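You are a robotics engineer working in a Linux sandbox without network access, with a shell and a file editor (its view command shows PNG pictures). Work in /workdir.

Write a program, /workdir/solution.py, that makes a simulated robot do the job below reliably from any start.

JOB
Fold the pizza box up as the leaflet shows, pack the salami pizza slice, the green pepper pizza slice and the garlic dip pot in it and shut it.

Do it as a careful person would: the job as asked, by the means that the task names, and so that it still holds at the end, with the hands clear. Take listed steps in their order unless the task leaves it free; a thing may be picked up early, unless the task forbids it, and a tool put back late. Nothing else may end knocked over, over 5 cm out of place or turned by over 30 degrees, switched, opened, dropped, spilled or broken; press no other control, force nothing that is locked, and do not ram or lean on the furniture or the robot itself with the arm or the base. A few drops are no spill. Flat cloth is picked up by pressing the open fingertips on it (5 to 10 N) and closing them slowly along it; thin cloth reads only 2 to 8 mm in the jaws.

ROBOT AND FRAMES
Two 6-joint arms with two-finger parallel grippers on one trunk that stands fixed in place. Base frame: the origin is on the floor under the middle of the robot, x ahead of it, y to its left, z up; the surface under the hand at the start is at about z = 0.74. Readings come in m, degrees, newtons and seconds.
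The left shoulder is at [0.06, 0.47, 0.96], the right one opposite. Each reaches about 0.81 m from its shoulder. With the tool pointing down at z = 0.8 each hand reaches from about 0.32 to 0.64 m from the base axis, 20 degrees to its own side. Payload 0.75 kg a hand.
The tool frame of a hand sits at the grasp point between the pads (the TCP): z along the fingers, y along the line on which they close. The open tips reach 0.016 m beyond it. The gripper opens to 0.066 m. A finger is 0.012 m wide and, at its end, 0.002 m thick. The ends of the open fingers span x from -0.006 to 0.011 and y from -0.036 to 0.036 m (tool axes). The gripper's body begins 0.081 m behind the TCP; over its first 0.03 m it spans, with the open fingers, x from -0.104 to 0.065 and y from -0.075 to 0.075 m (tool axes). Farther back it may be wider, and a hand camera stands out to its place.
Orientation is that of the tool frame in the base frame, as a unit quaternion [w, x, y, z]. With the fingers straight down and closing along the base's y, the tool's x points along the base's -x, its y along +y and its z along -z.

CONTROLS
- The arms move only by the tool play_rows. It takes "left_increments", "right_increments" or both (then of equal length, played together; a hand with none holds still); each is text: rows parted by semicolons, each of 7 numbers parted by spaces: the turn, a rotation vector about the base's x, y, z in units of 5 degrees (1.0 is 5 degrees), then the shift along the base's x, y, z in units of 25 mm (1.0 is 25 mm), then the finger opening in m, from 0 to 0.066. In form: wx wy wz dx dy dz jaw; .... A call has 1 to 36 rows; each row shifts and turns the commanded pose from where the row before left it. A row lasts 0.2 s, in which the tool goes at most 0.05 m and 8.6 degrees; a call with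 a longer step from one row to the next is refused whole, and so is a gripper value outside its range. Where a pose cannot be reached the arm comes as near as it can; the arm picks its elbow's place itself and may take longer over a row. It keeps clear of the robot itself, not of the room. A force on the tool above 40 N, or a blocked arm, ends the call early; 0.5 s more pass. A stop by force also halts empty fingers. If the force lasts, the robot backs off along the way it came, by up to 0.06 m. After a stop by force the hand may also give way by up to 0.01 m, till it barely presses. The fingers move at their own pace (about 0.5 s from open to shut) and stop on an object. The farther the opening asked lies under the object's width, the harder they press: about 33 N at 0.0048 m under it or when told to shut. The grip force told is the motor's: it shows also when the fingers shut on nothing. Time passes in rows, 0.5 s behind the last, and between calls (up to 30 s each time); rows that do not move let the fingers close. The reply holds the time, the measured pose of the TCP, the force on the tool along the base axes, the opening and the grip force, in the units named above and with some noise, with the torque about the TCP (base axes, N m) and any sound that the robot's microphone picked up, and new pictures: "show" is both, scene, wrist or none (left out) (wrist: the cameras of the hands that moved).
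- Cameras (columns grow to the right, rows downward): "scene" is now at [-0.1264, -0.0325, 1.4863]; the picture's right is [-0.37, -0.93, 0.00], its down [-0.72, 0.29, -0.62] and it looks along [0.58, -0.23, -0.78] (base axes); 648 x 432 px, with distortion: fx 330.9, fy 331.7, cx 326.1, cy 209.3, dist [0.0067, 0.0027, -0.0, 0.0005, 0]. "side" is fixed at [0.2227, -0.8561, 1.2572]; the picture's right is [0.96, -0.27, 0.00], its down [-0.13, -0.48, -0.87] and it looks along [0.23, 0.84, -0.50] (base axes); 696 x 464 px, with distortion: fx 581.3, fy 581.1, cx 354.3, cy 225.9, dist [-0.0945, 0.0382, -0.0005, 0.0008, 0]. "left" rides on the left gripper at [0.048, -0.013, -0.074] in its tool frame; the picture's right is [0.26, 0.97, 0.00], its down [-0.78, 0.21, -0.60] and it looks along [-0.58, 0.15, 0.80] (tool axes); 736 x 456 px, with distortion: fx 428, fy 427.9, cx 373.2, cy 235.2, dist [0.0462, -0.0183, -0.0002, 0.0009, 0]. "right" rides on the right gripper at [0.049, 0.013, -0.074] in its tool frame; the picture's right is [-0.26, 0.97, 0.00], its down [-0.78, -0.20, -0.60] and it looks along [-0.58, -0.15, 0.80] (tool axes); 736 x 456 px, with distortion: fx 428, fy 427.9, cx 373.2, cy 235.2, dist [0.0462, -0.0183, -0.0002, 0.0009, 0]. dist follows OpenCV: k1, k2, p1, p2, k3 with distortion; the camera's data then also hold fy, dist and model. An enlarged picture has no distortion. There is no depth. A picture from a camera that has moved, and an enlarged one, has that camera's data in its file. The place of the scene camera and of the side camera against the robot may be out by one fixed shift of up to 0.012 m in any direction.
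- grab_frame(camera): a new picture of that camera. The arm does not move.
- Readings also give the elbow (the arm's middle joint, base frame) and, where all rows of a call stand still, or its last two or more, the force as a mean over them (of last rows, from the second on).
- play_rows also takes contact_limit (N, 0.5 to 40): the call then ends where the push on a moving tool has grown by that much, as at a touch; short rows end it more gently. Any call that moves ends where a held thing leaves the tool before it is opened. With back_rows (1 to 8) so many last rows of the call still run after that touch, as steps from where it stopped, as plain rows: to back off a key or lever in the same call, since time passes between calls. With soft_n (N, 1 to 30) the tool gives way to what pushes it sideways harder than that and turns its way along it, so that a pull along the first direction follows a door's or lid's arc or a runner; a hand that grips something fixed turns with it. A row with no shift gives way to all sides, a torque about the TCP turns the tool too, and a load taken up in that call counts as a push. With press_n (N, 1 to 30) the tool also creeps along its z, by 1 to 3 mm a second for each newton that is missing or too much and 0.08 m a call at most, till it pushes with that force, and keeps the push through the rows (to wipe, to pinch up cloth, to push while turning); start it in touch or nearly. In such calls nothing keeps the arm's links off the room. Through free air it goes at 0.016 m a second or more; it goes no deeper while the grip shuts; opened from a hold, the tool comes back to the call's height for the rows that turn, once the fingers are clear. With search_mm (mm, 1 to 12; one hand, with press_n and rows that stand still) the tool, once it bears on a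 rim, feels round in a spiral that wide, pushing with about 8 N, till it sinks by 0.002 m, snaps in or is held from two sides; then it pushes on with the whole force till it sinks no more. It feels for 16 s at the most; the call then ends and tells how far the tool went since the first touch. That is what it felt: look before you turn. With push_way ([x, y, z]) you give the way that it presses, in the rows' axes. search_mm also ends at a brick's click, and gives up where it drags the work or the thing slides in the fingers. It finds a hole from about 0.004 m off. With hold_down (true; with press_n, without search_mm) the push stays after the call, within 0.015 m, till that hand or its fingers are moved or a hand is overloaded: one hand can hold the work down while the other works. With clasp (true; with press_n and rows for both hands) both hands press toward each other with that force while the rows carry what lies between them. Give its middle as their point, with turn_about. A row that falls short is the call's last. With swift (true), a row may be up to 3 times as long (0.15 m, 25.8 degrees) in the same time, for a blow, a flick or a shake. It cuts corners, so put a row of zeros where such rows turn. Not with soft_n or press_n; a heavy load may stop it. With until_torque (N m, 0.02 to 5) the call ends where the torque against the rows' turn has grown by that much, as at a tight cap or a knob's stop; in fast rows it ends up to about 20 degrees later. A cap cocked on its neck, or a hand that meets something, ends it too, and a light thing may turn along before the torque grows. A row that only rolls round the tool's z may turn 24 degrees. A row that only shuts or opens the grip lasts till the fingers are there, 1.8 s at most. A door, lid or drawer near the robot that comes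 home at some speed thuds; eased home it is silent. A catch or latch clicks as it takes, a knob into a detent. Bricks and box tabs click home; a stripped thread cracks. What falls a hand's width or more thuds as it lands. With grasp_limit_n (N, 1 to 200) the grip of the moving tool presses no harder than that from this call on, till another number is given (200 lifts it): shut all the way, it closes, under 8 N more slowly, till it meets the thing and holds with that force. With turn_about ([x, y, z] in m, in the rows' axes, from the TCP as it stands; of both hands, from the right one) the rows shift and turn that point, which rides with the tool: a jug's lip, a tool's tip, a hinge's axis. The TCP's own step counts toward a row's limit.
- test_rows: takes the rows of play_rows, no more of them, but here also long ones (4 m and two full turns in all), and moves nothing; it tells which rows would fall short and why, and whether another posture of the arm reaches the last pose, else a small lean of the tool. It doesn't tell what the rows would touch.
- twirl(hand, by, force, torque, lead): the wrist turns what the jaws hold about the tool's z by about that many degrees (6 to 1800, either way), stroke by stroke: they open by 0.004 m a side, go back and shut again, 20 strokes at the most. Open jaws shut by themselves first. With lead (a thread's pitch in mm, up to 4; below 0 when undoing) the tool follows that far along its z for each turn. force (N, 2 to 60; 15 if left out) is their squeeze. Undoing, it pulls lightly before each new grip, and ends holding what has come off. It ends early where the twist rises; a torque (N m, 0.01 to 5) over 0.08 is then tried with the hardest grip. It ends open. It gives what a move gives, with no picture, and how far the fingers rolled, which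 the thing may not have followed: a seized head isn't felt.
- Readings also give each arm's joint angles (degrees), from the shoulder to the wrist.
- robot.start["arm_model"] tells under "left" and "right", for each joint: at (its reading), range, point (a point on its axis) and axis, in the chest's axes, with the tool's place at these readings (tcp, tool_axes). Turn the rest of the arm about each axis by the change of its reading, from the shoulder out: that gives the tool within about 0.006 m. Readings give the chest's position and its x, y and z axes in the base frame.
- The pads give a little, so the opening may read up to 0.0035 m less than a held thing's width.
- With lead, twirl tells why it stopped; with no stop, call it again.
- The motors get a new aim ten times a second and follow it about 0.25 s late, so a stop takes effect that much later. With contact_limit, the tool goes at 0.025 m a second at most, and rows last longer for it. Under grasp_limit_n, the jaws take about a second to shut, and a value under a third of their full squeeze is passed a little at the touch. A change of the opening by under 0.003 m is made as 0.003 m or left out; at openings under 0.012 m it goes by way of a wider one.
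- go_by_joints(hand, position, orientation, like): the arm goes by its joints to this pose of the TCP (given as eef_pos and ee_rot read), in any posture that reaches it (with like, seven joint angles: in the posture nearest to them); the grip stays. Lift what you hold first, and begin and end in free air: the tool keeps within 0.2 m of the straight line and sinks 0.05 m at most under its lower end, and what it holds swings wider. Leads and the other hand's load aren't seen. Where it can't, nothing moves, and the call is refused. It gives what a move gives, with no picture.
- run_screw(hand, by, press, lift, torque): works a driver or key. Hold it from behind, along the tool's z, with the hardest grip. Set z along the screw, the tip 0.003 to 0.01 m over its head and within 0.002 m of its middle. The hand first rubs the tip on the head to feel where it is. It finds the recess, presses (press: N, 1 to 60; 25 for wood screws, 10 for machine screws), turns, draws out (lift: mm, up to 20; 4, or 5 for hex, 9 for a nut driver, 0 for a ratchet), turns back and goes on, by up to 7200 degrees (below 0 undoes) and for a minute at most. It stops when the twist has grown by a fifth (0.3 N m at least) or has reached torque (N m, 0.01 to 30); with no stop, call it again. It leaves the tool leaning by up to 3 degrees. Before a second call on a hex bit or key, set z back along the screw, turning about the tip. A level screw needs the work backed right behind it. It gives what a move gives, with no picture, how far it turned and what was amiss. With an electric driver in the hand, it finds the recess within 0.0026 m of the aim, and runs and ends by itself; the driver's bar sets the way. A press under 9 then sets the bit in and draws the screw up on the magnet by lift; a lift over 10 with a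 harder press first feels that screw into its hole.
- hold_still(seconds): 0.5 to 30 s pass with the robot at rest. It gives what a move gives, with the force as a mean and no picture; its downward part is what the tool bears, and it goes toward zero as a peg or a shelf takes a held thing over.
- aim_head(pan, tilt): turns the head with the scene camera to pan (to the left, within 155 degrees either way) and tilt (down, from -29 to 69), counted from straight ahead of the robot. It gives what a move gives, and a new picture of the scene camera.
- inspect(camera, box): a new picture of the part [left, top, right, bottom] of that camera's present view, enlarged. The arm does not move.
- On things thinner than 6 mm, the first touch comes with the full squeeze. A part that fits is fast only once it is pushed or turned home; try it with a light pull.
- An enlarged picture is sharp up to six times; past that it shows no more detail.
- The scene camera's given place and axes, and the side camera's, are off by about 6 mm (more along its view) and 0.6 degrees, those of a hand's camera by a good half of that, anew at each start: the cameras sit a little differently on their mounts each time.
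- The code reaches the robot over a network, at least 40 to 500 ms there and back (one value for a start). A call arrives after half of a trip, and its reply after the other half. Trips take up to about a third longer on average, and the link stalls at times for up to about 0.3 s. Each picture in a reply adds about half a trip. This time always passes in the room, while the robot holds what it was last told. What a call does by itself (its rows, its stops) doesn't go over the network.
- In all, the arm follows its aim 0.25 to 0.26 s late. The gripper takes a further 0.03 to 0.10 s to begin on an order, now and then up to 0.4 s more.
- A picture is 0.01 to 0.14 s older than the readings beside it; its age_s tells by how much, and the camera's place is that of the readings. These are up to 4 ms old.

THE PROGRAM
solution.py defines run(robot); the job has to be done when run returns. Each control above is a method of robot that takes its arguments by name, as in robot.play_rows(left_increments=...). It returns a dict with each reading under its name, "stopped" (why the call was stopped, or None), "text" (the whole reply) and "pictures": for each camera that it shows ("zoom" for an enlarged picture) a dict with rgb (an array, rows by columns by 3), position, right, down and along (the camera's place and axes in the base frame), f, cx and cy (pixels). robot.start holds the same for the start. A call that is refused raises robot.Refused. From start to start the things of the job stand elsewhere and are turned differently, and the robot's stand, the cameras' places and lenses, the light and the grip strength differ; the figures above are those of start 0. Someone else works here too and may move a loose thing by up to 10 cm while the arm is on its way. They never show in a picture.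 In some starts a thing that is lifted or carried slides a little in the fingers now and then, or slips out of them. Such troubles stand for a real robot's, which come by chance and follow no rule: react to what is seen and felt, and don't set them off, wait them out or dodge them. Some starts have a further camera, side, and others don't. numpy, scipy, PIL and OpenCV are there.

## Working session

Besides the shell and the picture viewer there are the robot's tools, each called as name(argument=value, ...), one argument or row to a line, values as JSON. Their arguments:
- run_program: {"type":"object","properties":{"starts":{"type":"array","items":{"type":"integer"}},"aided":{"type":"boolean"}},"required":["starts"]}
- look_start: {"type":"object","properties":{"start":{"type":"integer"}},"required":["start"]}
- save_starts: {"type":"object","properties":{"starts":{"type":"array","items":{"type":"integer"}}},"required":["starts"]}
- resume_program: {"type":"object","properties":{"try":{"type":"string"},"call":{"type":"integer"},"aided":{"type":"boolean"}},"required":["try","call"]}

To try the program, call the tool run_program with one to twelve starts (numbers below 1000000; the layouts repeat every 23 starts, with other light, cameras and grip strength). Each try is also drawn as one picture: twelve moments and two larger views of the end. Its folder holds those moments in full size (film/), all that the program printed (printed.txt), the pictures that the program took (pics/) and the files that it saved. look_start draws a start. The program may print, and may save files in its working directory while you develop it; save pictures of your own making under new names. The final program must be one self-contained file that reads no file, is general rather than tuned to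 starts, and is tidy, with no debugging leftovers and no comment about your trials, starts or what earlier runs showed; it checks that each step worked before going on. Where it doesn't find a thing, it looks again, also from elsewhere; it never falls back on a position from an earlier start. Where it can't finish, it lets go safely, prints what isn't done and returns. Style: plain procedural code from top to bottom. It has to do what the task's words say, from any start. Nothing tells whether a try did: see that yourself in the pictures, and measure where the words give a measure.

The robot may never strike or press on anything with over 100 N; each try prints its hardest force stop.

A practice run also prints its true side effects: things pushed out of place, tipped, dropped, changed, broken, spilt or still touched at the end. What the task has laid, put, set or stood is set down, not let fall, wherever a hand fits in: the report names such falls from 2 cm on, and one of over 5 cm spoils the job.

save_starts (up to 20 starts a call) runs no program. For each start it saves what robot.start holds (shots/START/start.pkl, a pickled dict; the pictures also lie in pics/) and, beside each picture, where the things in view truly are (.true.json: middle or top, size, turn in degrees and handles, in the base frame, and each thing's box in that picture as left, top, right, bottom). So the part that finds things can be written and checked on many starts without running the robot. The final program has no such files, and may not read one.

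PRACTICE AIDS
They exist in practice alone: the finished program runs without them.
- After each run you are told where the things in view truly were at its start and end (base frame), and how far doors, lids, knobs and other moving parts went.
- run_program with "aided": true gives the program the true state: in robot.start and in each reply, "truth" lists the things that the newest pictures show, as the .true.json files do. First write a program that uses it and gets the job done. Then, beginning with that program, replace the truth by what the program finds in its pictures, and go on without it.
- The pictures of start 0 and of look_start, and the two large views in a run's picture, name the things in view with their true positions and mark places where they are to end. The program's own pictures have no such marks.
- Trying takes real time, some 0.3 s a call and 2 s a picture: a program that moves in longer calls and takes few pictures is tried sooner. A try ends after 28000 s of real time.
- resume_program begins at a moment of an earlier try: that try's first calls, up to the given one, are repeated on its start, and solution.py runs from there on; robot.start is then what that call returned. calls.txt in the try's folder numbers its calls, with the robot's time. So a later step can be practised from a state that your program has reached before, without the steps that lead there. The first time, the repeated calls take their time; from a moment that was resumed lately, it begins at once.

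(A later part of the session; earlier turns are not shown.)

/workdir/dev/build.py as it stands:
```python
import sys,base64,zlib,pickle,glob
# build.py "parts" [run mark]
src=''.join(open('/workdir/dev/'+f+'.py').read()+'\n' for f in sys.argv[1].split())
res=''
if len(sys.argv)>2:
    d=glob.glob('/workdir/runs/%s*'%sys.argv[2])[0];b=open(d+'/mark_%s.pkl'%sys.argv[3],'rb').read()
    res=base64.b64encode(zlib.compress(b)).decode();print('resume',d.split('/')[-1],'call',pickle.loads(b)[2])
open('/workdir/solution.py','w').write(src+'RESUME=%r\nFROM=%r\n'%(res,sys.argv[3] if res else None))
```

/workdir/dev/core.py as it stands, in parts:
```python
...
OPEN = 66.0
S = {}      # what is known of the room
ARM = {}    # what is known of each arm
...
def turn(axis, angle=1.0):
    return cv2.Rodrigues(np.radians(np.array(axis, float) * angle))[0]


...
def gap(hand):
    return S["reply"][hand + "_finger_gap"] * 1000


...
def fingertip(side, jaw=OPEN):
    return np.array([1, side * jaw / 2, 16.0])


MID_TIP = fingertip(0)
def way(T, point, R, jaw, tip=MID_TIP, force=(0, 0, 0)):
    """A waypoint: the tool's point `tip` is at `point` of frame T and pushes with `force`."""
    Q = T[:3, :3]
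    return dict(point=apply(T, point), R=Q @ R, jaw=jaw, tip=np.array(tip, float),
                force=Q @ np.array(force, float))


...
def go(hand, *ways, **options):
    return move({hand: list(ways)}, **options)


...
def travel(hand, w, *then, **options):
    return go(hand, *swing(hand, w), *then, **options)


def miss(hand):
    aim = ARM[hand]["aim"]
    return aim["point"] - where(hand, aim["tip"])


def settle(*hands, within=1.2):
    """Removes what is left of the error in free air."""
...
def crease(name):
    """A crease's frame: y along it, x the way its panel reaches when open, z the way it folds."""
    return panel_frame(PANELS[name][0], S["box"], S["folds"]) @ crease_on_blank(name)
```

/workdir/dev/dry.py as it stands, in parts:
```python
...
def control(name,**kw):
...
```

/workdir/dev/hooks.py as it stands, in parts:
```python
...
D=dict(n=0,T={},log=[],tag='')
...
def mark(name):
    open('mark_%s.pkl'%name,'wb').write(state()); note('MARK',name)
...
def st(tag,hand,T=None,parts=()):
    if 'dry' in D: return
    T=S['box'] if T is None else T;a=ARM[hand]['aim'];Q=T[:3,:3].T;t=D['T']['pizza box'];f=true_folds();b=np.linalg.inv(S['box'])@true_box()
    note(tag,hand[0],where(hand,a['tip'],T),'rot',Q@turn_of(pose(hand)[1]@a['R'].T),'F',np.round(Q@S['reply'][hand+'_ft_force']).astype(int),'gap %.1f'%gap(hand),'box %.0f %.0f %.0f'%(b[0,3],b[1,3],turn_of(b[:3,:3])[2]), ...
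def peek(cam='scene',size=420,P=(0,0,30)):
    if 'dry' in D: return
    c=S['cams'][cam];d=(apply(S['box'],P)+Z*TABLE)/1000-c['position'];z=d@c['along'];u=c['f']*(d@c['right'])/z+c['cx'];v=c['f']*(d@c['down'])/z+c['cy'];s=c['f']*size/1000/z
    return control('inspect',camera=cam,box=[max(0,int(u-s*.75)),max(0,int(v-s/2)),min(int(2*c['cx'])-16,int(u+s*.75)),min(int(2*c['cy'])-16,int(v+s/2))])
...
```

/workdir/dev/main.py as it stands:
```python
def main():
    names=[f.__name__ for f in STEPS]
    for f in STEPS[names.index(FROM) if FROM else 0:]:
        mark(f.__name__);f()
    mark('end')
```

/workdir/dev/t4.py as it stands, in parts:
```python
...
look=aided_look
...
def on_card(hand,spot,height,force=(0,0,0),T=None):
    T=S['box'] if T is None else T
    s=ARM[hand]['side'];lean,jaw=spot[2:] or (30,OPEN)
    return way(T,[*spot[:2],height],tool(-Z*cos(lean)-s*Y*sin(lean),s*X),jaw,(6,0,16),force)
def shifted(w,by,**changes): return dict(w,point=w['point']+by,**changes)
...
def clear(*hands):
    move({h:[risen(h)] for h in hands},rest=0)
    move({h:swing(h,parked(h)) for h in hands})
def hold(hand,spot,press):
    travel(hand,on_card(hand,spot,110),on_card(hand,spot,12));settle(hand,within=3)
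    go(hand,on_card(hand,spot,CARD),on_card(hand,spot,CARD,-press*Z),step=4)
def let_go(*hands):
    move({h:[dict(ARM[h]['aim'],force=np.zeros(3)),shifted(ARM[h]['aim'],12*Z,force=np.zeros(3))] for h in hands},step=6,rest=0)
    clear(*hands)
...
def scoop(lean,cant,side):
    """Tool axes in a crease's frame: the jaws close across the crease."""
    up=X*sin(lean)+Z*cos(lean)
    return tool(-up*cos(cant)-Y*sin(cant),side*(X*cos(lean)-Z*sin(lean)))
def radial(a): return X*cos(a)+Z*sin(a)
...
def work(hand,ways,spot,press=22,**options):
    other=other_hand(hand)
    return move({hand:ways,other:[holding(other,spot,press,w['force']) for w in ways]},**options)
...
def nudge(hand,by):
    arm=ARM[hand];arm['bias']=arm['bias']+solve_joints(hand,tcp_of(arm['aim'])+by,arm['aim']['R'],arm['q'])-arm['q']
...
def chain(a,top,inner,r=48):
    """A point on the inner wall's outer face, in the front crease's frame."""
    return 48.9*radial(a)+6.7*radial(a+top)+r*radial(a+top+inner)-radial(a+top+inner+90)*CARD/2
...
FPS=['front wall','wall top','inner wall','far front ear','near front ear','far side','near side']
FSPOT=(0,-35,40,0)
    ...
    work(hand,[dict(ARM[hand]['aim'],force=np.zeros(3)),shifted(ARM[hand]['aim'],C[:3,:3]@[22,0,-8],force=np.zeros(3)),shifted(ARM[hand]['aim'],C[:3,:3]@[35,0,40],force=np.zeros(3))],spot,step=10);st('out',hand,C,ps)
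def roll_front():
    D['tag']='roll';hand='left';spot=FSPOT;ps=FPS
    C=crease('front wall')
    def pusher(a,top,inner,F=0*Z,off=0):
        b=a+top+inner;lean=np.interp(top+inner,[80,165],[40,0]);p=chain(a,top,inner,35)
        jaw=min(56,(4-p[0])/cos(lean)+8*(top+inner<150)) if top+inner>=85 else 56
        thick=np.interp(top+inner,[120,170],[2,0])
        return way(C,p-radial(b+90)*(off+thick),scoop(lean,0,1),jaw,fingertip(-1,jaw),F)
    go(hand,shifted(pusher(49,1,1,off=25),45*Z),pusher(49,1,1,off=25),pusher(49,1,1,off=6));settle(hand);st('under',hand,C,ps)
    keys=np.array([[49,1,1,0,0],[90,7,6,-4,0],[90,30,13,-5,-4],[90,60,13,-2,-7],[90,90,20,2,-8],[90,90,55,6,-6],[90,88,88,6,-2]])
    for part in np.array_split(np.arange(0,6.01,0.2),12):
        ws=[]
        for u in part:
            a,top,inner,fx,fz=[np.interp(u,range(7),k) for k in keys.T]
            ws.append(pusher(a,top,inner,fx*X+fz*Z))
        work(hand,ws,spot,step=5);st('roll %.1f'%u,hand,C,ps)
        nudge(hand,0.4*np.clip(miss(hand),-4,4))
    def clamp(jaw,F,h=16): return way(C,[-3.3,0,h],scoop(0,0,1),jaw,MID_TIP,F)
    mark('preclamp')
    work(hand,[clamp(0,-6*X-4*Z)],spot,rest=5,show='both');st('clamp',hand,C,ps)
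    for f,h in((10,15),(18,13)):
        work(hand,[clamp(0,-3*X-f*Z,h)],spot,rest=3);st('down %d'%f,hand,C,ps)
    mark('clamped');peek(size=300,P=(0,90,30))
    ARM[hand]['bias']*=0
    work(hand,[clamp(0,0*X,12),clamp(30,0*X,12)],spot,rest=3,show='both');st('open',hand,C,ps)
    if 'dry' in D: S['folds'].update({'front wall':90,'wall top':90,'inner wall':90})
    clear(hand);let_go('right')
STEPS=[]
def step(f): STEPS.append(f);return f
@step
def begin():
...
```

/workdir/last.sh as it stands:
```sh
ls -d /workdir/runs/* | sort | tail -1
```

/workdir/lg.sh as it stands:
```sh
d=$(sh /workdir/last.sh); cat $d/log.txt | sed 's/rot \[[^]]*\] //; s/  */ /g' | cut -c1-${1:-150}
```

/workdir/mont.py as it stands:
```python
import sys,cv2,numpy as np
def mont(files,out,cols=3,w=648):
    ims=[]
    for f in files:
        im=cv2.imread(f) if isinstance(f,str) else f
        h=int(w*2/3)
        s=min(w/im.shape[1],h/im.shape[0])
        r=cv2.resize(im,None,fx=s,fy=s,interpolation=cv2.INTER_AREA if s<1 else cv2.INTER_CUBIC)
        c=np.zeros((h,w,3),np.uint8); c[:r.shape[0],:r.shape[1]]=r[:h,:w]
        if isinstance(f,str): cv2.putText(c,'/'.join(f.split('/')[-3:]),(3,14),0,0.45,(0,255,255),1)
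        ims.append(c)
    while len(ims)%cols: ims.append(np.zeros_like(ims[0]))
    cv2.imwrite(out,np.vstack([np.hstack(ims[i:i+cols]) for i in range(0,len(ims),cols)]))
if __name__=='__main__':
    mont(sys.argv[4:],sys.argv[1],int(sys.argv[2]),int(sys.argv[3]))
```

View /workdir/m.png

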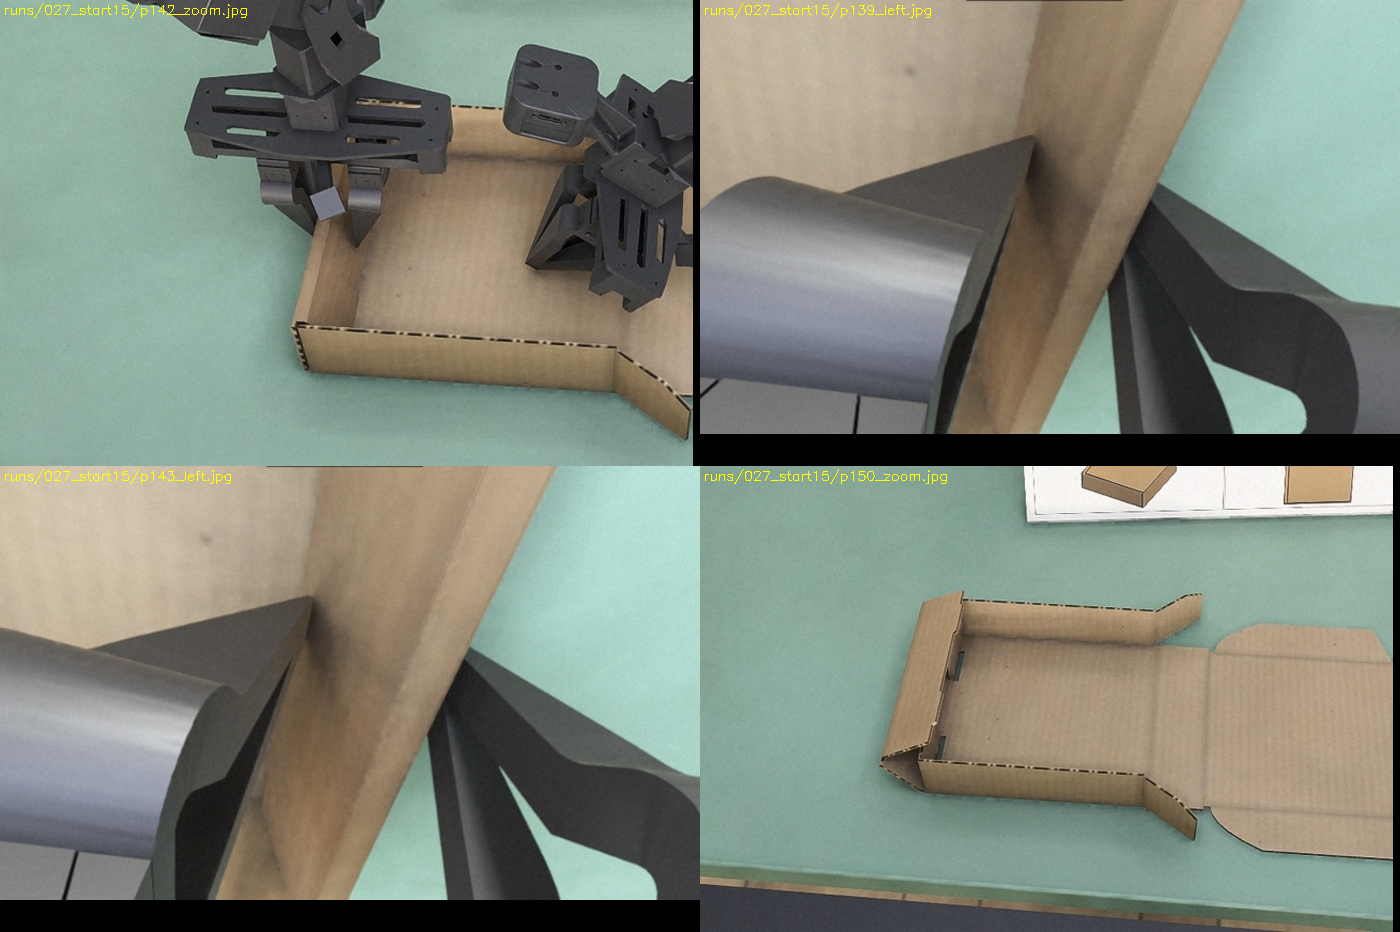

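```bash
cd /workdir/dev; python3 - <<'E'
s=open('t4.py').read()
a=s.index("def roll_front");b=s.index("STEPS=[]")
s=s[:a]+'''def roll_front():
    D['tag']='roll';hand='left';spot=FSPOT;ps=FPS[:3]
    C=crease('front wall')
    def pusher(a,top,inner,F=0*Z,off=0):
        b=a+top+inner;lean=np.interp(top+inner,[80,150],[40,0]);p=chain(a,top,inner,np.interp(top+inner,[110,150],[35,42]))
        return way(C,p-radial(b+90)*(off+np.interp(top+inner,[120,150],[2,0])),scoop(lean,0,1),56,fingertip(-1,56),F)
    go(hand,shifted(pusher(49,1,1,off=25),45*Z),pusher(49,1,1,off=25),pusher(49,1,1,off=6));settle(hand,within=2);st('under',hand,C,ps)
    keys=np.array([[49,1,1,0,0],[90,7,6,-4,0],[90,30,13,-5,-4],[90,60,13,-2,-7],[90,92,16,2,-8],[90,95,55,6,-5]])
    for part in np.array_split(np.arange(0,5.01,0.2),5):
        ws=[]
        for u in part:
            a,top,inner,fx,fz=[np.interp(u,range(6),k) for k in keys.T]
            ws.append(pusher(a,top,inner,fx*X+fz*Z))
        work(hand,ws,spot,step=5);st('roll %.1f'%u,hand,C,ps)
        nudge(hand,0.4*np.clip(miss(hand),-4,4))
    def clamp(x,jaw,F,h=3): return way(C,[x,0,h],scoop(0,0,1),jaw,MID_TIP,F)
    mark('preclamp')
    work(hand,[clamp(-11,42,6*X-3*Z,2)],spot,step=3,rest=2,show='both');st('low',hand,C,ps)
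    work(hand,[clamp(-11,24,8*X),clamp(-8,0,10*X+5*Z)],spot,rest=5,show='both');st('clamp',hand,C,ps)
    for f,up in((10,8),(14,8),(18,8)):
        if gap(hand)<11: break
        work(hand,[clamp(1.5-gap(hand)/2+2,0,f*X+up*Z)],spot,rest=6);st('out %d'%f,hand,C,ps)
    for f in(0,10,18):
        work(hand,[clamp(-3.3,0,-f*Z)],spot,rest=3);st('down %d'%f,hand,C,ps)
    mark('clamped');peek(size=300,P=(0,90,30))
    ARM[hand]['bias']*=0
    work(hand,[clamp(-3.3,0,0*X),clamp(-3.3,30,0*X)],spot,rest=3,show='both');st('open',hand,C,ps)
    if 'dry' in D: S['folds'].update({'front wall':90,'wall top':90,'inner wall':90})
    clear(hand);let_go('right')
'''+s[b:]
open('t4.py','w').write(s)
E
python3 build.py "core hooks t4 main"; python3 dry.py | head -30;  python3 build.py "core hooks t4 main" 027 roll
```

```text
resume 027_start15 call 124
```

resume_program(
  try="027_start15",
  call=124,
  aided=true,
)

```text
start 15: the program ran to its end; ended at 354 s after 21 calls; force stops 0; side effects: none; picture: runs/028_start15/film.png
truly, at the start (base frame, m): pizza box middle [0.431, 0.124, 0.741], turned 178.0 degrees; salami pizza slice middle [0.611, -0.359, 0.762], turned 92.0 degrees; pizza box inside top [0.431, 0.122, 0.743], turned 178.0 degrees; green pepper pizza slice middle [0.526, -0.368, 0.762], turned 101.0 degrees; garlic dip pot middle [0.439, -0.378, 0.763], turned -83.0 degrees; pizza board middle [0.526, -0.368, 0.746], turned -83.0 degrees; pizza box right back ear middle [0.311, 0.007, 0.741], turned to 0.0 degrees (shut 90.0, open 0.0); pizza box right side middle [0.315, 0.127, 0.741], turned to 0.0 degrees (shut 90.0, open 0.0); pizza box back wall middle [0.427, 0.003, 0.741], turned to -0.0 degrees (shut 90.0, open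 0.0); pizza box lid flap middle [0.421, -0.225, 0.741], turned to 0.0 degrees (shut 90.0, open 0.0); pizza box right lid wing middle [0.318, -0.114, 0.741], turned to 0.0 degrees (shut 90.0, open 0.0); pizza box lid middle [0.424, -0.113, 0.741], turned to 0.0 degrees (shut 90.0, open 0.0); pizza box right front ear middle [0.319, 0.25, 0.741], turned to -0.0 degrees (shut 90.0, open 0.0); pizza box left back ear middle [0.543, 0.0, 0.741], turned to 0.0 degrees (shut 90.0, open 0.0); pizza box left side middle [0.547, 0.12, 0.741], turned to 0.0 degrees (shut 90.0, open 0.0); pizza box front wall middle [0.435, 0.245, 0.741], turned to -0.0 degrees (shut 90.0, open 0.0)
truly, at the end (base frame, m): pizza box middle [0.419, 0.126, 0.741], turned -179.0 degrees; salami pizza slice middle [0.611, -0.359, 0.762], turned 92.0 degrees; pizza box inside top [0.419, 0.125, 0.743], turned -179.0 degrees; green pepper pizza slice middle [0.526, -0.368, 0.762], turned 101.0 degrees; garlic dip pot middle [0.439, -0.378, 0.763], turned -83.0 degrees; pizza box right front ear middle [0.355, 0.219, 0.766], turned to 89.6 degrees (shut 90.0, open 0.0); pizza box wall top middle [0.418, 0.22, 0.792], turned to 69.8 degrees (shut 90.0, open 0.0); pizza box front wall middle [0.418, 0.223, 0.766], turned to 89.8 degrees (shut 90.0, open 0.0); pizza box inner wall middle [0.418, 0.216, 0.769], turned to 108.1 degrees (shut 90.0, open 0.0); pizza board middle [0.526, -0.368, 0.746], turned -83.0 degrees; pizza box lid flap middle [0.423, -0.223, 0.742], turned to 0.0 degrees (shut 90.0, open 0.0); pizza box right side middle [0.327, 0.125, 0.766], turned to 90.0 degrees (shut 90.0, open 0.0); pizza box right lid wing middle [0.315, -0.116, 0.742], turned to 0.0 degrees (shut 90.0,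 open 0.0); pizza box lid middle [0.421, -0.111, 0.741], turned to 0.0 degrees (shut 90.0, open 0.0); pizza box left side middle [0.51, 0.127, 0.766], turned to 90.0 degrees (shut 90.0, open 0.0); pizza box left lid wing middle [0.528, -0.113, 0.742], turned to 0.0 degrees (shut 90.0, open 0.0)
truly, parts that move: pizza box right back ear turns from 90 (shut) to 0 (open) degrees: 0 at the start, -35.1 to 0 on the way, -35 at the end; pizza box right side turns from 90 (shut) to 0 (open) degrees: 0 at the start, 0 to 93.1 on the way, 90 at the end; pizza box back wall turns from 90 (shut) to 0 (open) degrees: -0 at the start, -0 to -0 on the way, -0 at the end; pizza box lid flap turns from 90 (shut) to 0 (open) degrees: 0 at the start, 0 to 0 on the way, 0 at the end; pizza box right lid wing turns from 90 (shut) to 0 (open) degrees: 0 at the start, 0 to 0 on the way, 0 at the end; pizza box lid turns from 90 (shut) to 0 (open) degrees: 0 at the start, 0 to 0 on the way, 0 at the end; pizza box right front ear turns from 90 (shut) to 0 (open) degrees: -0 at the start, -38.1 to 155.3 on the way, 89.6 at the end; pizza box left back ear turns from 90 (shut) to 0 (open) degrees: 0 at the start, -40.7 to 0 on the way, -40.7 at the end
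```

```bash
cd /workdir; sh lg.sh 150 | tail -30
```

```text
124 MARK roll
126 under l [66.8 0.1 62.6] F [ 0 -1 2] gap 56.1 box 1 2 1 49.4 1.4 1.4
127 roll 1.0 l [-8.9 2.2 91.3] F [6 7 4] gap 55.8 box 1 2 1 90.5 10.5 8.8
128 roll 2.0 l [-26.1 0.8 81.6] F [5 5 5] gap 56.1 box 1 2 1 90.5 31.6 13.2
129 roll 3.0 l [-37.7 1.7 62.1] F [2 3 6] gap 56.4 box 1 2 1 90.5 61.3 13.2
130 roll 4.0 l [-36.3 1.8 37. ] F [2 6 7] gap 56.7 box 1 2 1 88.7 97.3 13.7
131 roll 5.0 l [-19.4 -1.8 9.9] F [2 8 5] gap 56.7 box 1 2 1 88.8 97.3 61.5
131 MARK preclamp
132 low l [-1.2 -2.5 2.4] F [3 6 8] gap 41.8 box 1 2 1 88.7 96.6 62.3
133 clamp l [ 1. -2.6 3.1] F [-12 -7 -10] gap 8.4 box 1 3 1 90.0 70.3 109.8
134 down 0 l [ 0.9 -2.5 3.4] F [-5 -9 -7] gap 8.4 box 1 3 1 90.0 70.2 109.9
135 down 10 l [ 0.9 -2.5 3.4] F [-1 -3 0] gap 8.4 box 1 3 1 90.0 70.3 109.8
136 down 18 l [ 0.9 -2.5 3.3] F [ 0 -2 5] gap 8.4 box 1 3 1 90.0 70.5 109.6
136 MARK clamped
138 open l [-0.4 -0.6 3.5] F [-2 -4 -5] gap 30.4 box 1 3 1 89.8 69.6 108.6
145 MARK end
145 END {'front wall': 89.8, 'wall top': 69.8, 'inner wall': 108.1, 'far side': 90.0, 'near side': 90.0, 'far front ear': 89.5, 'near front ear': 89.6
```

```bash
cd /workdir/dev; python3 - <<'E'
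import pickle
L=pickle.load(open('/workdir/runs/028_start15/log.pkl','rb'))
print([r['text'] for r in L if r['n']==133][0][:1200]); print([k for k in [r for r in L if r['n']==133][0]])
s=open('t4.py').read()
s=s.replace("def main():","""@step
def end():
    hand='left';C=crease('front wall');ps=FPS[:3]
    def at(h,f=0): return on_card(hand,(0,90.5,0,OPEN),h,-f*Z)|dict(tip=np.array([1,0,16.]))
    travel(hand,at(110),at(60));settle(hand)
    for f in(5,12,18,24,30):
        go(hand,at(53,f),step=3,rest=5);st('ridge %d'%f,hand,C,ps)
    control('hold_still',seconds=3);st('held',hand,C,ps)
    go(hand,at(53),at(80),step=8);st('off',hand,C,ps);clear(hand);look();peek(size=300,P=(0,90,30))
def main():""").replace("    mark('end')\n","    mark('end2')\n")
open('t4.py','w').write(s)
E
python3 build.py "core hooks t4 main" 028 end
```

```text
time: 328.1
left_eef_pos: [0.4208, 0.2198, 0.7619]
left_ee_rot: [-0.013, 0.009, 1.0, 0.003]
left_ft_force: [6.7, -12.1, -9.7]
left_mean force: [7.12, -12.13, -8.17]
left_moment: [0.02, 0.1, 0.06]
left_finger_gap: 0.0084
left_gripper_force: 23.1
left_joint angles: [34.5, 36.2, 0.0, 97.0, 0.8, 48.3, 33.0]
left_elbow: [0.2457, 0.3421, 1.1671]
right_eef_pos: [0.4135, 0.086, 0.7559]
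right_ee_rot: [-0.251, 0.671, -0.661, -0.225]
right_ft_force: [-3.3, 2.9, 26.1]
right_mean force: [-2.6, 2.84, 25.6]
right_moment: [0.25, 0.36, 0.06]
right_finger_gap: 0.0
right_gripper_force: 21.0
right_joint angles: [51.0, 60.5, 0.0, 58.6, 41.2, 34.8, -68.9]
right_elbow: [0.2431, -0.2439, 1.056]
left joints allow a turn about the tool's z of: [200.0, -140.0]
right joints allow a turn about the tool's z of: [240.0, -100.0]
chest position: [-0.0004, -0.0001, 0.9599]
chest axes: [[1.0, 0.0, 0.0004], [0.0, 1.0, 0.0001], [-0.0004, -0.0001, 1.0]]
head pan, tilt: [5.0, 54.9]
['stopped', 'text', 'time', 'left_eef_pos', 'left_ee_rot', 'left_ft_force', 'left_mean force', 'left_moment', 'left_finger_gap', 'left_gripper_force', 'left_joint angles', 'left_elbow', 'right_eef_pos', 'right_ee_rot', 'right_ft_force', 'right_mean force', 'right_moment', 'right_finger_gap', 'right_gripper_force', 'right_joint angles', 'right_elbow', "left joints allow a turn about the tool's z of", "right joints allow a turn about the tool's z of", 'chest position', 'chest axes', 'head pan, tilt', 'truth', 'pictures', 'n', 'name', 'kw', 'state', 'aim', 'sent', 'T']
resume 028_start15 call 145
```

resume_program(
  try="028_start15",
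  call=145,
  aided=true,
)

```text
start 15: the program crashed; ended at 354 s after 0 calls; force stops 0; side effects: none; picture: runs/029_start15/film.png
truly, at the start (base frame, m): pizza box middle [0.431, 0.124, 0.741], turned 178.0 degrees; salami pizza slice middle [0.611, -0.359, 0.762], turned 92.0 degrees; pizza box inside top [0.431, 0.122, 0.743], turned 178.0 degrees; green pepper pizza slice middle [0.526, -0.368, 0.762], turned 101.0 degrees; garlic dip pot middle [0.439, -0.378, 0.763], turned -83.0 degrees; pizza board middle [0.526, -0.368, 0.746], turned -83.0 degrees; pizza box right back ear middle [0.311, 0.007, 0.741], turned to 0.0 degrees (shut 90.0, open 0.0); pizza box right side middle [0.315, 0.127, 0.741], turned to 0.0 degrees (shut 90.0, open 0.0); pizza box back wall middle [0.427, 0.003, 0.741], turned to -0.0 degrees (shut 90.0, open 0.0); pizza box lid flap middle [0.421, -0.225, 0.741], turned to 0.0 degrees (shut 90.0, open 0.0); pizza box right lid wing middle [0.318, -0.114, 0.741], turned to 0.0 degrees (shut 90.0, open 0.0); pizza box lid middle [0.424, -0.113, 0.741], turned to 0.0 degrees (shut 90.0, open 0.0); pizza box right front ear middle [0.319, 0.25, 0.741], turned to -0.0 degrees (shut 90.0, open 0.0); pizza box left back ear middle [0.543, 0.0, 0.741], turned to 0.0 degrees (shut 90.0, open 0.0); pizza box left side middle [0.547, 0.12, 0.741], turned to 0.0 degrees (shut 90.0, open 0.0); pizza box front wall middle [0.435, 0.245, 0.741], turned to -0.0 degrees (shut 90.0, open 0.0)
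truly, at the end (base frame, m): pizza box middle [0.419, 0.126, 0.741], turned -179.0 degrees; salami pizza slice middle [0.611, -0.359, 0.762], turned 92.0 degrees; pizza box inside top [0.419, 0.125, 0.743], turned -179.0 degrees; green pepper pizza slice middle [0.526, -0.368, 0.762], turned 101.0 degrees; garlic dip pot middle [0.439, -0.378, 0.763], turned -83.0 degrees; pizza box right front ear middle [0.355, 0.219, 0.766], turned to 89.6 degrees (shut 90.0, open 0.0); pizza box wall top middle [0.418, 0.22, 0.792], turned to 69.8 degrees (shut 90.0, open 0.0); pizza box front wall middle [0.418, 0.223, 0.766], turned to 89.8 degrees (shut 90.0, open 0.0); pizza box inner wall middle [0.418, 0.216, 0.769], turned to 108.1 degrees (shut 90.0, open 0.0); pizza board middle [0.526, -0.368, 0.746], turned -83.0 degrees; pizza box lid flap middle [0.423, -0.223, 0.742], turned to 0.0 degrees (shut 90.0, open 0.0); pizza box left front ear middle [0.48, 0.22, 0.766], turned to 89.6 degrees (shut 90.0, open 0.0); pizza box right side middle [0.327, 0.125, 0.766], turned to 90.0 degrees (shut 90.0, open 0.0); pizza box right lid wing middle [0.315, -0.116, 0.742], turned to 0.0 degrees (shut 90.0, open 0.0); pizza box lid middle [0.421, -0.111, 0.741], turned to 0.0 degrees (shut 90.0, open 0.0); pizza box left side middle [0.51, 0.127, 0.766], turned to 90.0 degrees (shut 90.0, open 0.0)
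truly, parts that move: pizza box right back ear turns from 90 (shut) to 0 (open) degrees: 0 at the start, -35.1 to 0 on the way, -35 at the end; pizza box right side turns from 90 (shut) to 0 (open) degrees: 0 at the start, 0 to 90 on the way, 90 at the end; pizza box back wall turns from 90 (shut) to 0 (open) degrees: -0 at the start, -0 to -0 on the way, -0 at the end; pizza box lid flap turns from 90 (shut) to 0 (open) degrees: 0 at the start, 0 to 0 on the way, 0 at the end; pizza box right lid wing turns from 90 (shut) to 0 (open) degrees: 0 at the start, 0 to 0 on the way, 0 at the end; pizza box lid turns from 90 (shut) to 0 (open) degrees: 0 at the start, 0 to 0 on the way, 0 at the end; pizza box right front ear turns from 90 (shut) to 0 (open) degrees: -0 at the start, -0 to 90.8 on the way, 89.6 at the end; pizza box left back ear turns from 90 (shut) to 0 (open) degrees: 0 at the start, -40.7 to 0 on the way, -40.7 at the end
Traceback (most recent call last):
  File "solution.py", line 376, in run
    try: main()
         ~~~~^^
  File "solution.py", line 577, in main
    for f in STEPS[names.index(FROM) if FROM else 0:]:
                   ~~~~~~~~~~~^^^^^^
ValueError: 'end' is not in list
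```

```bash
cd /workdir; sh lg.sh 150 | tail -30
```

```text
145 END {'front wall': 89.8, 'wall top': 69.8, 'inner wall': 108.1, 'far side': 90.0, 'near side': 90.0, 'far front ear': 89.5, 'near front ear': 89.6
```

```bash
cd /workdir/dev; cat >> t4.py <<'E'
@step
def end():
    hand='left';C=crease('front wall');ps=FPS[:3]
    def at(h,f=0): return dict(on_card(hand,(0,90.5,0,OPEN),h,-f*Z),tip=np.array([1,0,16.]))
    travel(hand,at(110),at(60));settle(hand)
    for f in(5,12,18,24,30):
        go(hand,at(53,f),step=3,rest=5);st('ridge %d'%f,hand,C,ps)
    control('hold_still',seconds=3);st('held',hand,C,ps)
    go(hand,at(53),at(80),step=8);st('off',hand,C,ps);clear(hand);look();peek(size=300,P=(0,90,30))
E
sed -i "s/mark('end')/mark('over')/" main.py; python3 build.py "core hooks t4 main" 028 end; python3 -c "
import ast;ast.parse(open('/workdir/solution.py').read())"
```

```text
resume 028_start15 call 145
```

resume_program(
  try="028_start15",
  call=145,
  aided=true,
)

```text
start 15: the program ran to its end; ended at 387 s after 15 calls; force stops 0; side effects: none; picture: runs/030_start15/film.png
truly, at the start (base frame, m): pizza box middle [0.431, 0.124, 0.741], turned 178.0 degrees; salami pizza slice middle [0.611, -0.359, 0.762], turned 92.0 degrees; pizza box inside top [0.431, 0.122, 0.743], turned 178.0 degrees; green pepper pizza slice middle [0.526, -0.368, 0.762], turned 101.0 degrees; garlic dip pot middle [0.439, -0.378, 0.763], turned -83.0 degrees; pizza board middle [0.526, -0.368, 0.746], turned -83.0 degrees; pizza box right back ear middle [0.311, 0.007, 0.741], turned to 0.0 degrees (shut 90.0, open 0.0); pizza box right side middle [0.315, 0.127, 0.741], turned to 0.0 degrees (shut 90.0, open 0.0); pizza box back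 wall middle [0.427, 0.003, 0.741], turned to -0.0 degrees (shut 90.0, open 0.0); pizza box lid flap middle [0.421, -0.225, 0.741], turned to 0.0 degrees (shut 90.0, open 0.0); pizza box right lid wing middle [0.318, -0.114, 0.741], turned to 0.0 degrees (shut 90.0, open 0.0); pizza box lid middle [0.424, -0.113, 0.741], turned to 0.0 degrees (shut 90.0, open 0.0); pizza box right front ear middle [0.319, 0.25, 0.741], turned to -0.0 degrees (shut 90.0, open 0.0); pizza box left back ear middle [0.543, 0.0, 0.741], turned to 0.0 degrees (shut 90.0, open 0.0); pizza box left side middle [0.547, 0.12, 0.741], turned to 0.0 degrees (shut 90.0, open 0.0); pizza box front wall middle [0.435, 0.245, 0.741], turned to -0.0 degrees (shut 90.0, open 0.0)
truly, at the end (base frame, m): pizza box middle [0.419, 0.126, 0.742], turned -179.0 degrees; salami pizza slice middle [0.611, -0.359, 0.762], turned 92.0 degrees; pizza box inside top [0.419, 0.125, 0.743], turned -179.0 degrees; green pepper pizza slice middle [0.526, -0.368, 0.762], turned 101.0 degrees; garlic dip pot middle [0.439, -0.378, 0.763], turned -83.0 degrees; pizza box wall top middle [0.418, 0.22, 0.792], turned to 70.3 degrees (shut 90.0, open 0.0); pizza box front wall middle [0.418, 0.223, 0.766], turned to 89.6 degrees (shut 90.0, open 0.0); pizza box inner wall middle [0.418, 0.215, 0.769], turned to 106.6 degrees (shut 90.0, open 0.0); pizza board middle [0.526, -0.368, 0.746], turned -83.0 degrees; pizza box lid flap middle [0.423, -0.222, 0.742], turned to 0.0 degrees (shut 90.0, open 0.0); pizza box right side middle [0.327, 0.125, 0.766], turned to 90.0 degrees (shut 90.0, open 0.0); pizza box right lid wing middle [0.315, -0.115, 0.742], turned to 0.0 degrees (shut 90.0, open 0.0); pizza box lid middle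 [0.421, -0.111, 0.741], turned to 0.0 degrees (shut 90.0, open 0.0); pizza box left side middle [0.51, 0.127, 0.766], turned to 90.0 degrees (shut 90.0, open 0.0); pizza box left lid wing middle [0.528, -0.113, 0.742], turned to 0.0 degrees (shut 90.0, open 0.0)
truly, parts that move: pizza box right back ear turns from 90 (shut) to 0 (open) degrees: 0 at the start, -35 to 0 on the way, -35 at the end; pizza box right side turns from 90 (shut) to 0 (open) degrees: 0 at the start, 0 to 90 on the way, 90 at the end; pizza box back wall turns from 90 (shut) to 0 (open) degrees: -0 at the start, -0 to -0 on the way, -0 at the end; pizza box lid flap turns from 90 (shut) to 0 (open) degrees: 0 at the start, 0 to 0 on the way, 0 at the end; pizza box right lid wing turns from 90 (shut) to 0 (open) degrees: 0 at the start, 0 to 0 on the way, 0 at the end; pizza box lid turns from 90 (shut) to 0 (open) degrees: 0 at the start, 0 to 0 on the way, 0 at the end; pizza box right front ear turns from 90 (shut) to 0 (open) degrees: -0 at the start, -0 to -0 on the way, -0 at the end; pizza box left back ear turns from 90 (shut) to 0 (open) degrees: 0 at the start, -40.7 to 0 on the way, -40.6 at the end
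```

```bash
cd /workdir; sh lg.sh 150 | tail -30
```

```text
145 MARK end
150 ridge 5 l [-6.6 0.4 52.6] F [ 0 1 12] gap 65.7 box -0 0 -0 89.7 70.1 107.7
151 ridge 12 l [-6.6 0.3 52.5] F [-1 1 18] gap 65.4 box -0 0 -0 89.7 70.3 107.4
152 ridge 18 l [-6.5 0.3 52.4] F [-1 1 22] gap 65.4 box -0 0 -0 89.7 70.4 107.1
153 ridge 24 l [-6.5 0.2 52.3] F [-2 0 29] gap 65.4 box -0 0 -0 89.6 70.6 106.8
154 ridge 30 l [-6.5 0.2 52.3] F [ 0 2 33] gap 65.4 box -0 0 -0 89.6 70.8 106.6
155 held l [-6.5 0.1 52.3] F [ 0 2 34] gap 65.4 box -0 0 -0 89.6 70.9 106.3
156 off l [-5.8 -0.6 78.8] F [ 0 -1 -6] gap 66.0 box -0 0 -0 89.6 70.3 106.6
160 MARK over
160 END {'front wall': 89.6, 'wall top': 70.3, 'inner wall': 106.6, 'far side': 90.0, 'near side': 90.0, 'far front ear': 89.5, 'near front ear': 89.6
```

```bash
cd /workdir; ls runs/030*/*.jpg runs/028*/*.jpg | tr '\n' ' '; python3 - <<'E'
import cv2
a=cv2.imread('/workdir/runs/030_start15/p160_zoom.jpg');print(a.shape)
b=cv2.imread('/workdir/runs/027_start15/p150_zoom.jpg')
h,w=a.shape[:2]
a=cv2.resize(a[int(h*.2):int(h*.85),int(w*.3):int(w*.7)],None,fx=3,fy=3,interpolation=cv2.INTER_CUBIC)
cv2.imwrite('/tmp/a.png',a)
E
python3 mont.py m.png 2 760 /tmp/a.png runs/028*/p138_left.jpg
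```

```text
runs/028_start15/p132_left.jpg runs/028_start15/p132_right.jpg runs/028_start15/p132_scene.jpg runs/028_start15/p133_left.jpg runs/028_start15/p133_right.jpg runs/028_start15/p133_scene.jpg runs/028_start15/p137_zoom.jpg runs/028_start15/p138_left.jpg runs/028_start15/p138_right.jpg runs/028_start15/p138_scene.jpg runs/028_start15/p144_scene.jpg runs/028_start15/p145_zoom.jpg runs/030_start15/p159_scene.jpg runs/030_start15/p160_zoom.jpg (436, 648, 3)
```

View /workdir/m.png

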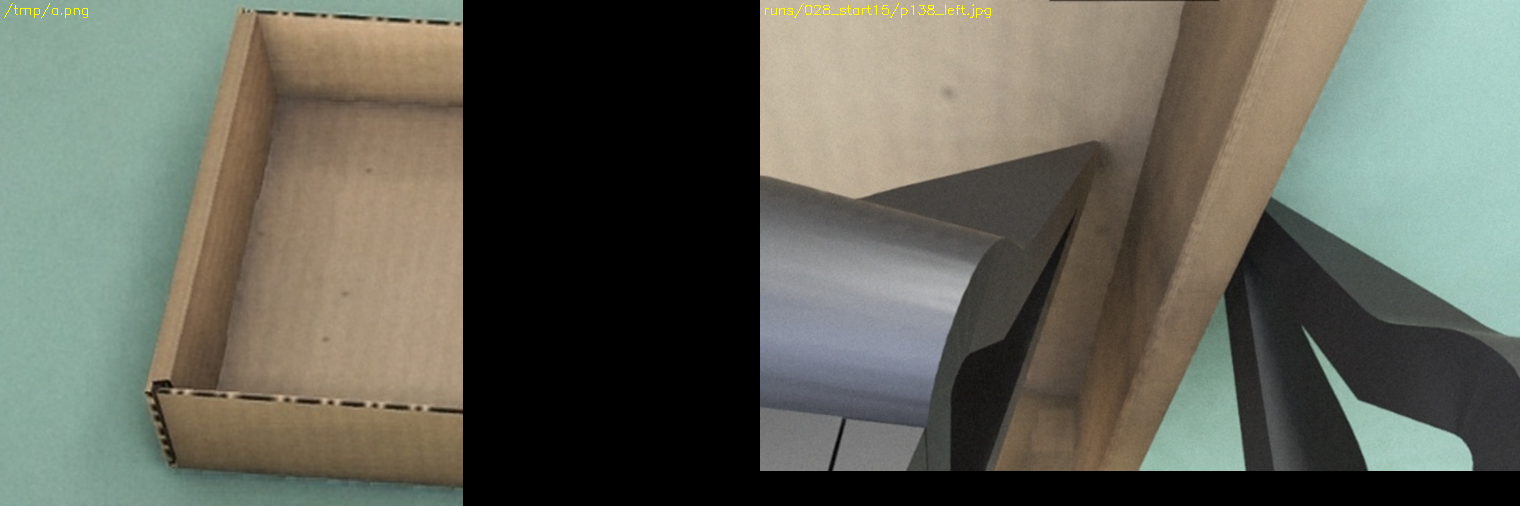

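```bash
cd /workdir/dev; cat >> t4.py <<'E'
@step
def over():
    hand='left';C=crease('front wall');ps=FPS[:3];spot=FSPOT
    hold('right',spot,22)
    def at(x,h=3,F=0*Z,jaw=40): return way(C,[x,0,h],scoop(0,0,1),jaw,fingertip(-1,jaw),F)
    travel(hand,at(-22,100),at(-22,4));settle(hand);r=control('grab_frame',camera='left')
    for f in(3,6,9,12,15,18,21,24,27):
        work(hand,[at(-10,4,f*X)],spot,step=3,rest=4);st('out %d'%f,hand,C,ps)
    for f in(18,10,4,0,-4):
        work(hand,[at(-9,4,f*X)],spot,step=3,rest=4);st('out %d'%f,hand,C,ps)
    work(hand,[at(-22,4)],spot,step=3);control('hold_still',seconds=20);st('held',hand,C,ps)
    clear(hand);let_go('right')
    for n,(x,lean) in enumerate(((50,-35),(-50,-35))):
        travel(hand,on_card(hand,(x,72,lean,OPEN),45),show='wrist');st('view',hand,C,ps)
    clear(hand)
E
sed -i "s/mark('over')/mark('over2')/" main.py; python3 build.py "core hooks t4 main"; python3 dry.py | head;  python3 build.py "core hooks t4 main" 030 over
```

```text
roll over 215 hh 395  | l pan 12 far side [ 45  59  51 -24  96 -41]
roll over 215 hh 378  | l pan 12 near side [ 53  46  79 -20  85 -30]
resume 030_start15 call 160
```

```bash
cd /workdir/dev; python3 - <<'E'
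s=open('t4.py').read()
a=s.index("    for n,(x,lean) in enumerate")
s=s[:a]+'''    w=on_card(hand,(35,62,0,OPEN),20);w['R']=w['R']@turn(Z,180)
    travel(hand,shifted(w,80*Z),w,show='wrist');st('view',hand,C,ps)
    go(hand,shifted(w,-70*X),show='wrist')
    clear(hand)
'''
open('t4.py','w').write(s)
E
python3 build.py "core hooks t4 main"; python3 dry.py | head;  python3 build.py "core hooks t4 main" 030 over
```

```text
resume 030_start15 call 160
```

resume_program(
  try="030_start15",
  call=160,
  aided=true,
)

```text
start 15: the program ran to its end; ended at 483 s after 31 calls; force stops 0; side effects: none; picture: runs/031_start15/film.png
truly, at the start (base frame, m): pizza box middle [0.431, 0.124, 0.741], turned 178.0 degrees; salami pizza slice middle [0.611, -0.359, 0.762], turned 92.0 degrees; pizza box inside top [0.431, 0.122, 0.743], turned 178.0 degrees; green pepper pizza slice middle [0.526, -0.368, 0.762], turned 101.0 degrees; garlic dip pot middle [0.439, -0.378, 0.763], turned -83.0 degrees; pizza board middle [0.526, -0.368, 0.746], turned -83.0 degrees; pizza box right back ear middle [0.311, 0.007, 0.741], turned to 0.0 degrees (shut 90.0, open 0.0); pizza box right side middle [0.315, 0.127, 0.741], turned to 0.0 degrees (shut 90.0, open 0.0); pizza box back wall middle [0.427, 0.003, 0.741], turned to -0.0 degrees (shut 90.0, open 0.0); pizza box lid flap middle [0.421, -0.225, 0.741], turned to 0.0 degrees (shut 90.0, open 0.0); pizza box right lid wing middle [0.318, -0.114, 0.741], turned to 0.0 degrees (shut 90.0, open 0.0); pizza box lid middle [0.424, -0.113, 0.741], turned to 0.0 degrees (shut 90.0, open 0.0); pizza box right front ear middle [0.319, 0.25, 0.741], turned to -0.0 degrees (shut 90.0, open 0.0); pizza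 box left back ear middle [0.543, 0.0, 0.741], turned to 0.0 degrees (shut 90.0, open 0.0); pizza box left side middle [0.547, 0.12, 0.741], turned to 0.0 degrees (shut 90.0, open 0.0); pizza box front wall middle [0.435, 0.245, 0.741], turned to -0.0 degrees (shut 90.0, open 0.0)
truly, at the end (base frame, m): pizza box middle [0.419, 0.128, 0.742], turned -179.0 degrees; salami pizza slice middle [0.611, -0.359, 0.762], turned 92.0 degrees; pizza box inside top [0.419, 0.126, 0.743], turned -179.0 degrees; green pepper pizza slice middle [0.526, -0.368, 0.762], turned 101.0 degrees; garlic dip pot middle [0.439, -0.378, 0.763], turned -83.0 degrees; pizza box wall top middle [0.418, 0.221, 0.791], turned to 77.0 degrees (shut 90.0, open 0.0); pizza box front wall middle [0.418, 0.225, 0.766], turned to 89.6 degrees (shut 90.0, open 0.0); pizza box inner wall middle [0.418, 0.218, 0.768], turned to 102.0 degrees (shut 90.0, open 0.0); pizza board middle [0.526, -0.368, 0.746], turned -83.0 degrees; pizza box lid flap middle [0.424, -0.221, 0.742], turned to 0.0 degrees (shut 90.0, open 0.0); pizza box right side middle [0.328, 0.127, 0.766], turned to 90.0 degrees (shut 90.0, open 0.0); pizza box right lid wing middle [0.316, -0.114, 0.742], turned to 0.0 degrees (shut 90.0, open 0.0); pizza box lid middle [0.422, -0.109, 0.741], turned to 0.0 degrees (shut 90.0, open 0.0); pizza box left side middle [0.511, 0.129, 0.766], turned to 90.0 degrees (shut 90.0, open 0.0); pizza box left lid wing middle [0.529, -0.111, 0.742], turned to 0.0 degrees (shut 90.0, open 0.0)
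truly, parts that move: pizza box right back ear turns from 90 (shut) to 0 (open) degrees: 0 at the start, -35 to 0 on the way, -35 at the end; pizza box right side turns from 90 (shut) to 0 (open) degrees: 0 at the start, 0 to 90 on the way, 90 at the end; pizza box back wall turns from 90 (shut) to 0 (open) degrees: -0 at the start, -0 to -0 on the way, -0 at the end; pizza box lid flap turns from 90 (shut) to 0 (open) degrees: 0 at the start, 0 to 0 on the way, 0 at the end; pizza box right lid wing turns from 90 (shut) to 0 (open) degrees: 0 at the start, 0 to 0 on the way, 0 at the end; pizza box lid turns from 90 (shut) to 0 (open) degrees: 0 at the start, 0 to 0 on the way, 0 at the end; pizza box right front ear turns from 90 (shut) to 0 (open) degrees: -0 at the start, -0 to -0 on the way, -0 at the end; pizza box left back ear turns from 90 (shut) to 0 (open) degrees: 0 at the start, -40.7 to 0 on the way, -40.6 at the end
```

```bash
cd /workdir; sh lg.sh 150 | tail -30; ls $(sh last.sh)/*.jpg | tr '\n' ' '
```

```text
160 MARK over
167 out 3 l [-8.3 -1.1 3.6] F [-9 -9 -6] gap 40.6 box 0 1 -0 89.7 69.9 106.7
168 out 6 l [-7.8 -1.1 3.7] F [-8 -3 -6] gap 41.2 box 0 1 -0 89.7 69.9 106.8
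169 out 9 l [-6.9 -1.3 3.6] F [-12 -6 -6] gap 41.8 box 0 1 -0 89.8 69.8 107.8
170 out 12 l [-4.6 -1.2 3.4] F [-14 -5 -7] gap 42.2 box 0 1 -0 89.9 70.9 109.2
171 out 15 l [-4.2 -1.3 3.2] F [-18 -6 -6] gap 42.8 box 0 1 -0 89.9 71.1 109.0
172 out 18 l [-3.9 -1.4 3.3] F [-22 -7 -4] gap 43.1 box 0 1 -0 89.9 71.5 108.6
173 out 21 l [-3.4 -1.4 3.3] F [-25 -7 -6] gap 44.0 box 0 1 -0 89.9 71.6 108.5
174 out 24 l [-2.7 -1.5 3. ] F [-26 -3 -6] gap 44.6 box 0 1 -0 89.9 71.7 108.5
175 out 27 l [-2.2 -1.6 2.9] F [-30 -6 -8] gap 45.0 box 0 1 -0 89.9 71.7 108.5
176 out 18 l [-2.5 -1.3 3.1] F [-17 0 -7] gap 43.7 box 0 2 -0 89.9 71.7 108.4
177 out 10 l [-3.3 -1.4 3.6] F [-10 -2 -6] gap 41.8 box 0 2 -0 89.9 71.7 108.4
178 out 4 l [-4.4 -1.1 4.1] F [-4 -1 -4] gap 40.6 box 1 2 -0 89.9 72.7 107.5
179 out 0 l [-5.8 -0.7 4.3] F [-2 -4 -5] gap 40.3 box 1 2 -0 89.7 74.6 104.3
180 out -4 l [-12.8 4.5 5.1] F [ 1 1 -3] gap 40.3 box 1 2 -0 89.6 75.3 103.6
182 held l [-23.4 -2.3 3.9] F [2 2 1] gap 40.3 box 1 2 -0 89.6 76.8 102.1
188 view l [-34.6 -36.2 18.8] F [-1 -2 3] gap 66.0 box 0 2 -0 89.6 77.0 102.0
191 MARK over2
191 END {'front wall': 89.6, 'wall top': 77.0, 'inner wall': 102.0, 'far side': 90.0, 'near side': 90.0, 'far front ear': 89.5, 'near front ear': 89.6
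/workdir/runs/031_start15/p166_left.jpg /workdir/runs/031_start15/p188_left.jpg /workdir/runs/031_start15/p189_left.jpg 
```

```bash
cd /workdir/dev; cat >> t4.py <<'E'
@step
def over2(): look();end()
E
sed -i "s/mark('over2')/mark('over3')/" main.py; python3 build.py "core hooks t4 main" 031 over2
```

```text
resume 031_start15 call 191
```

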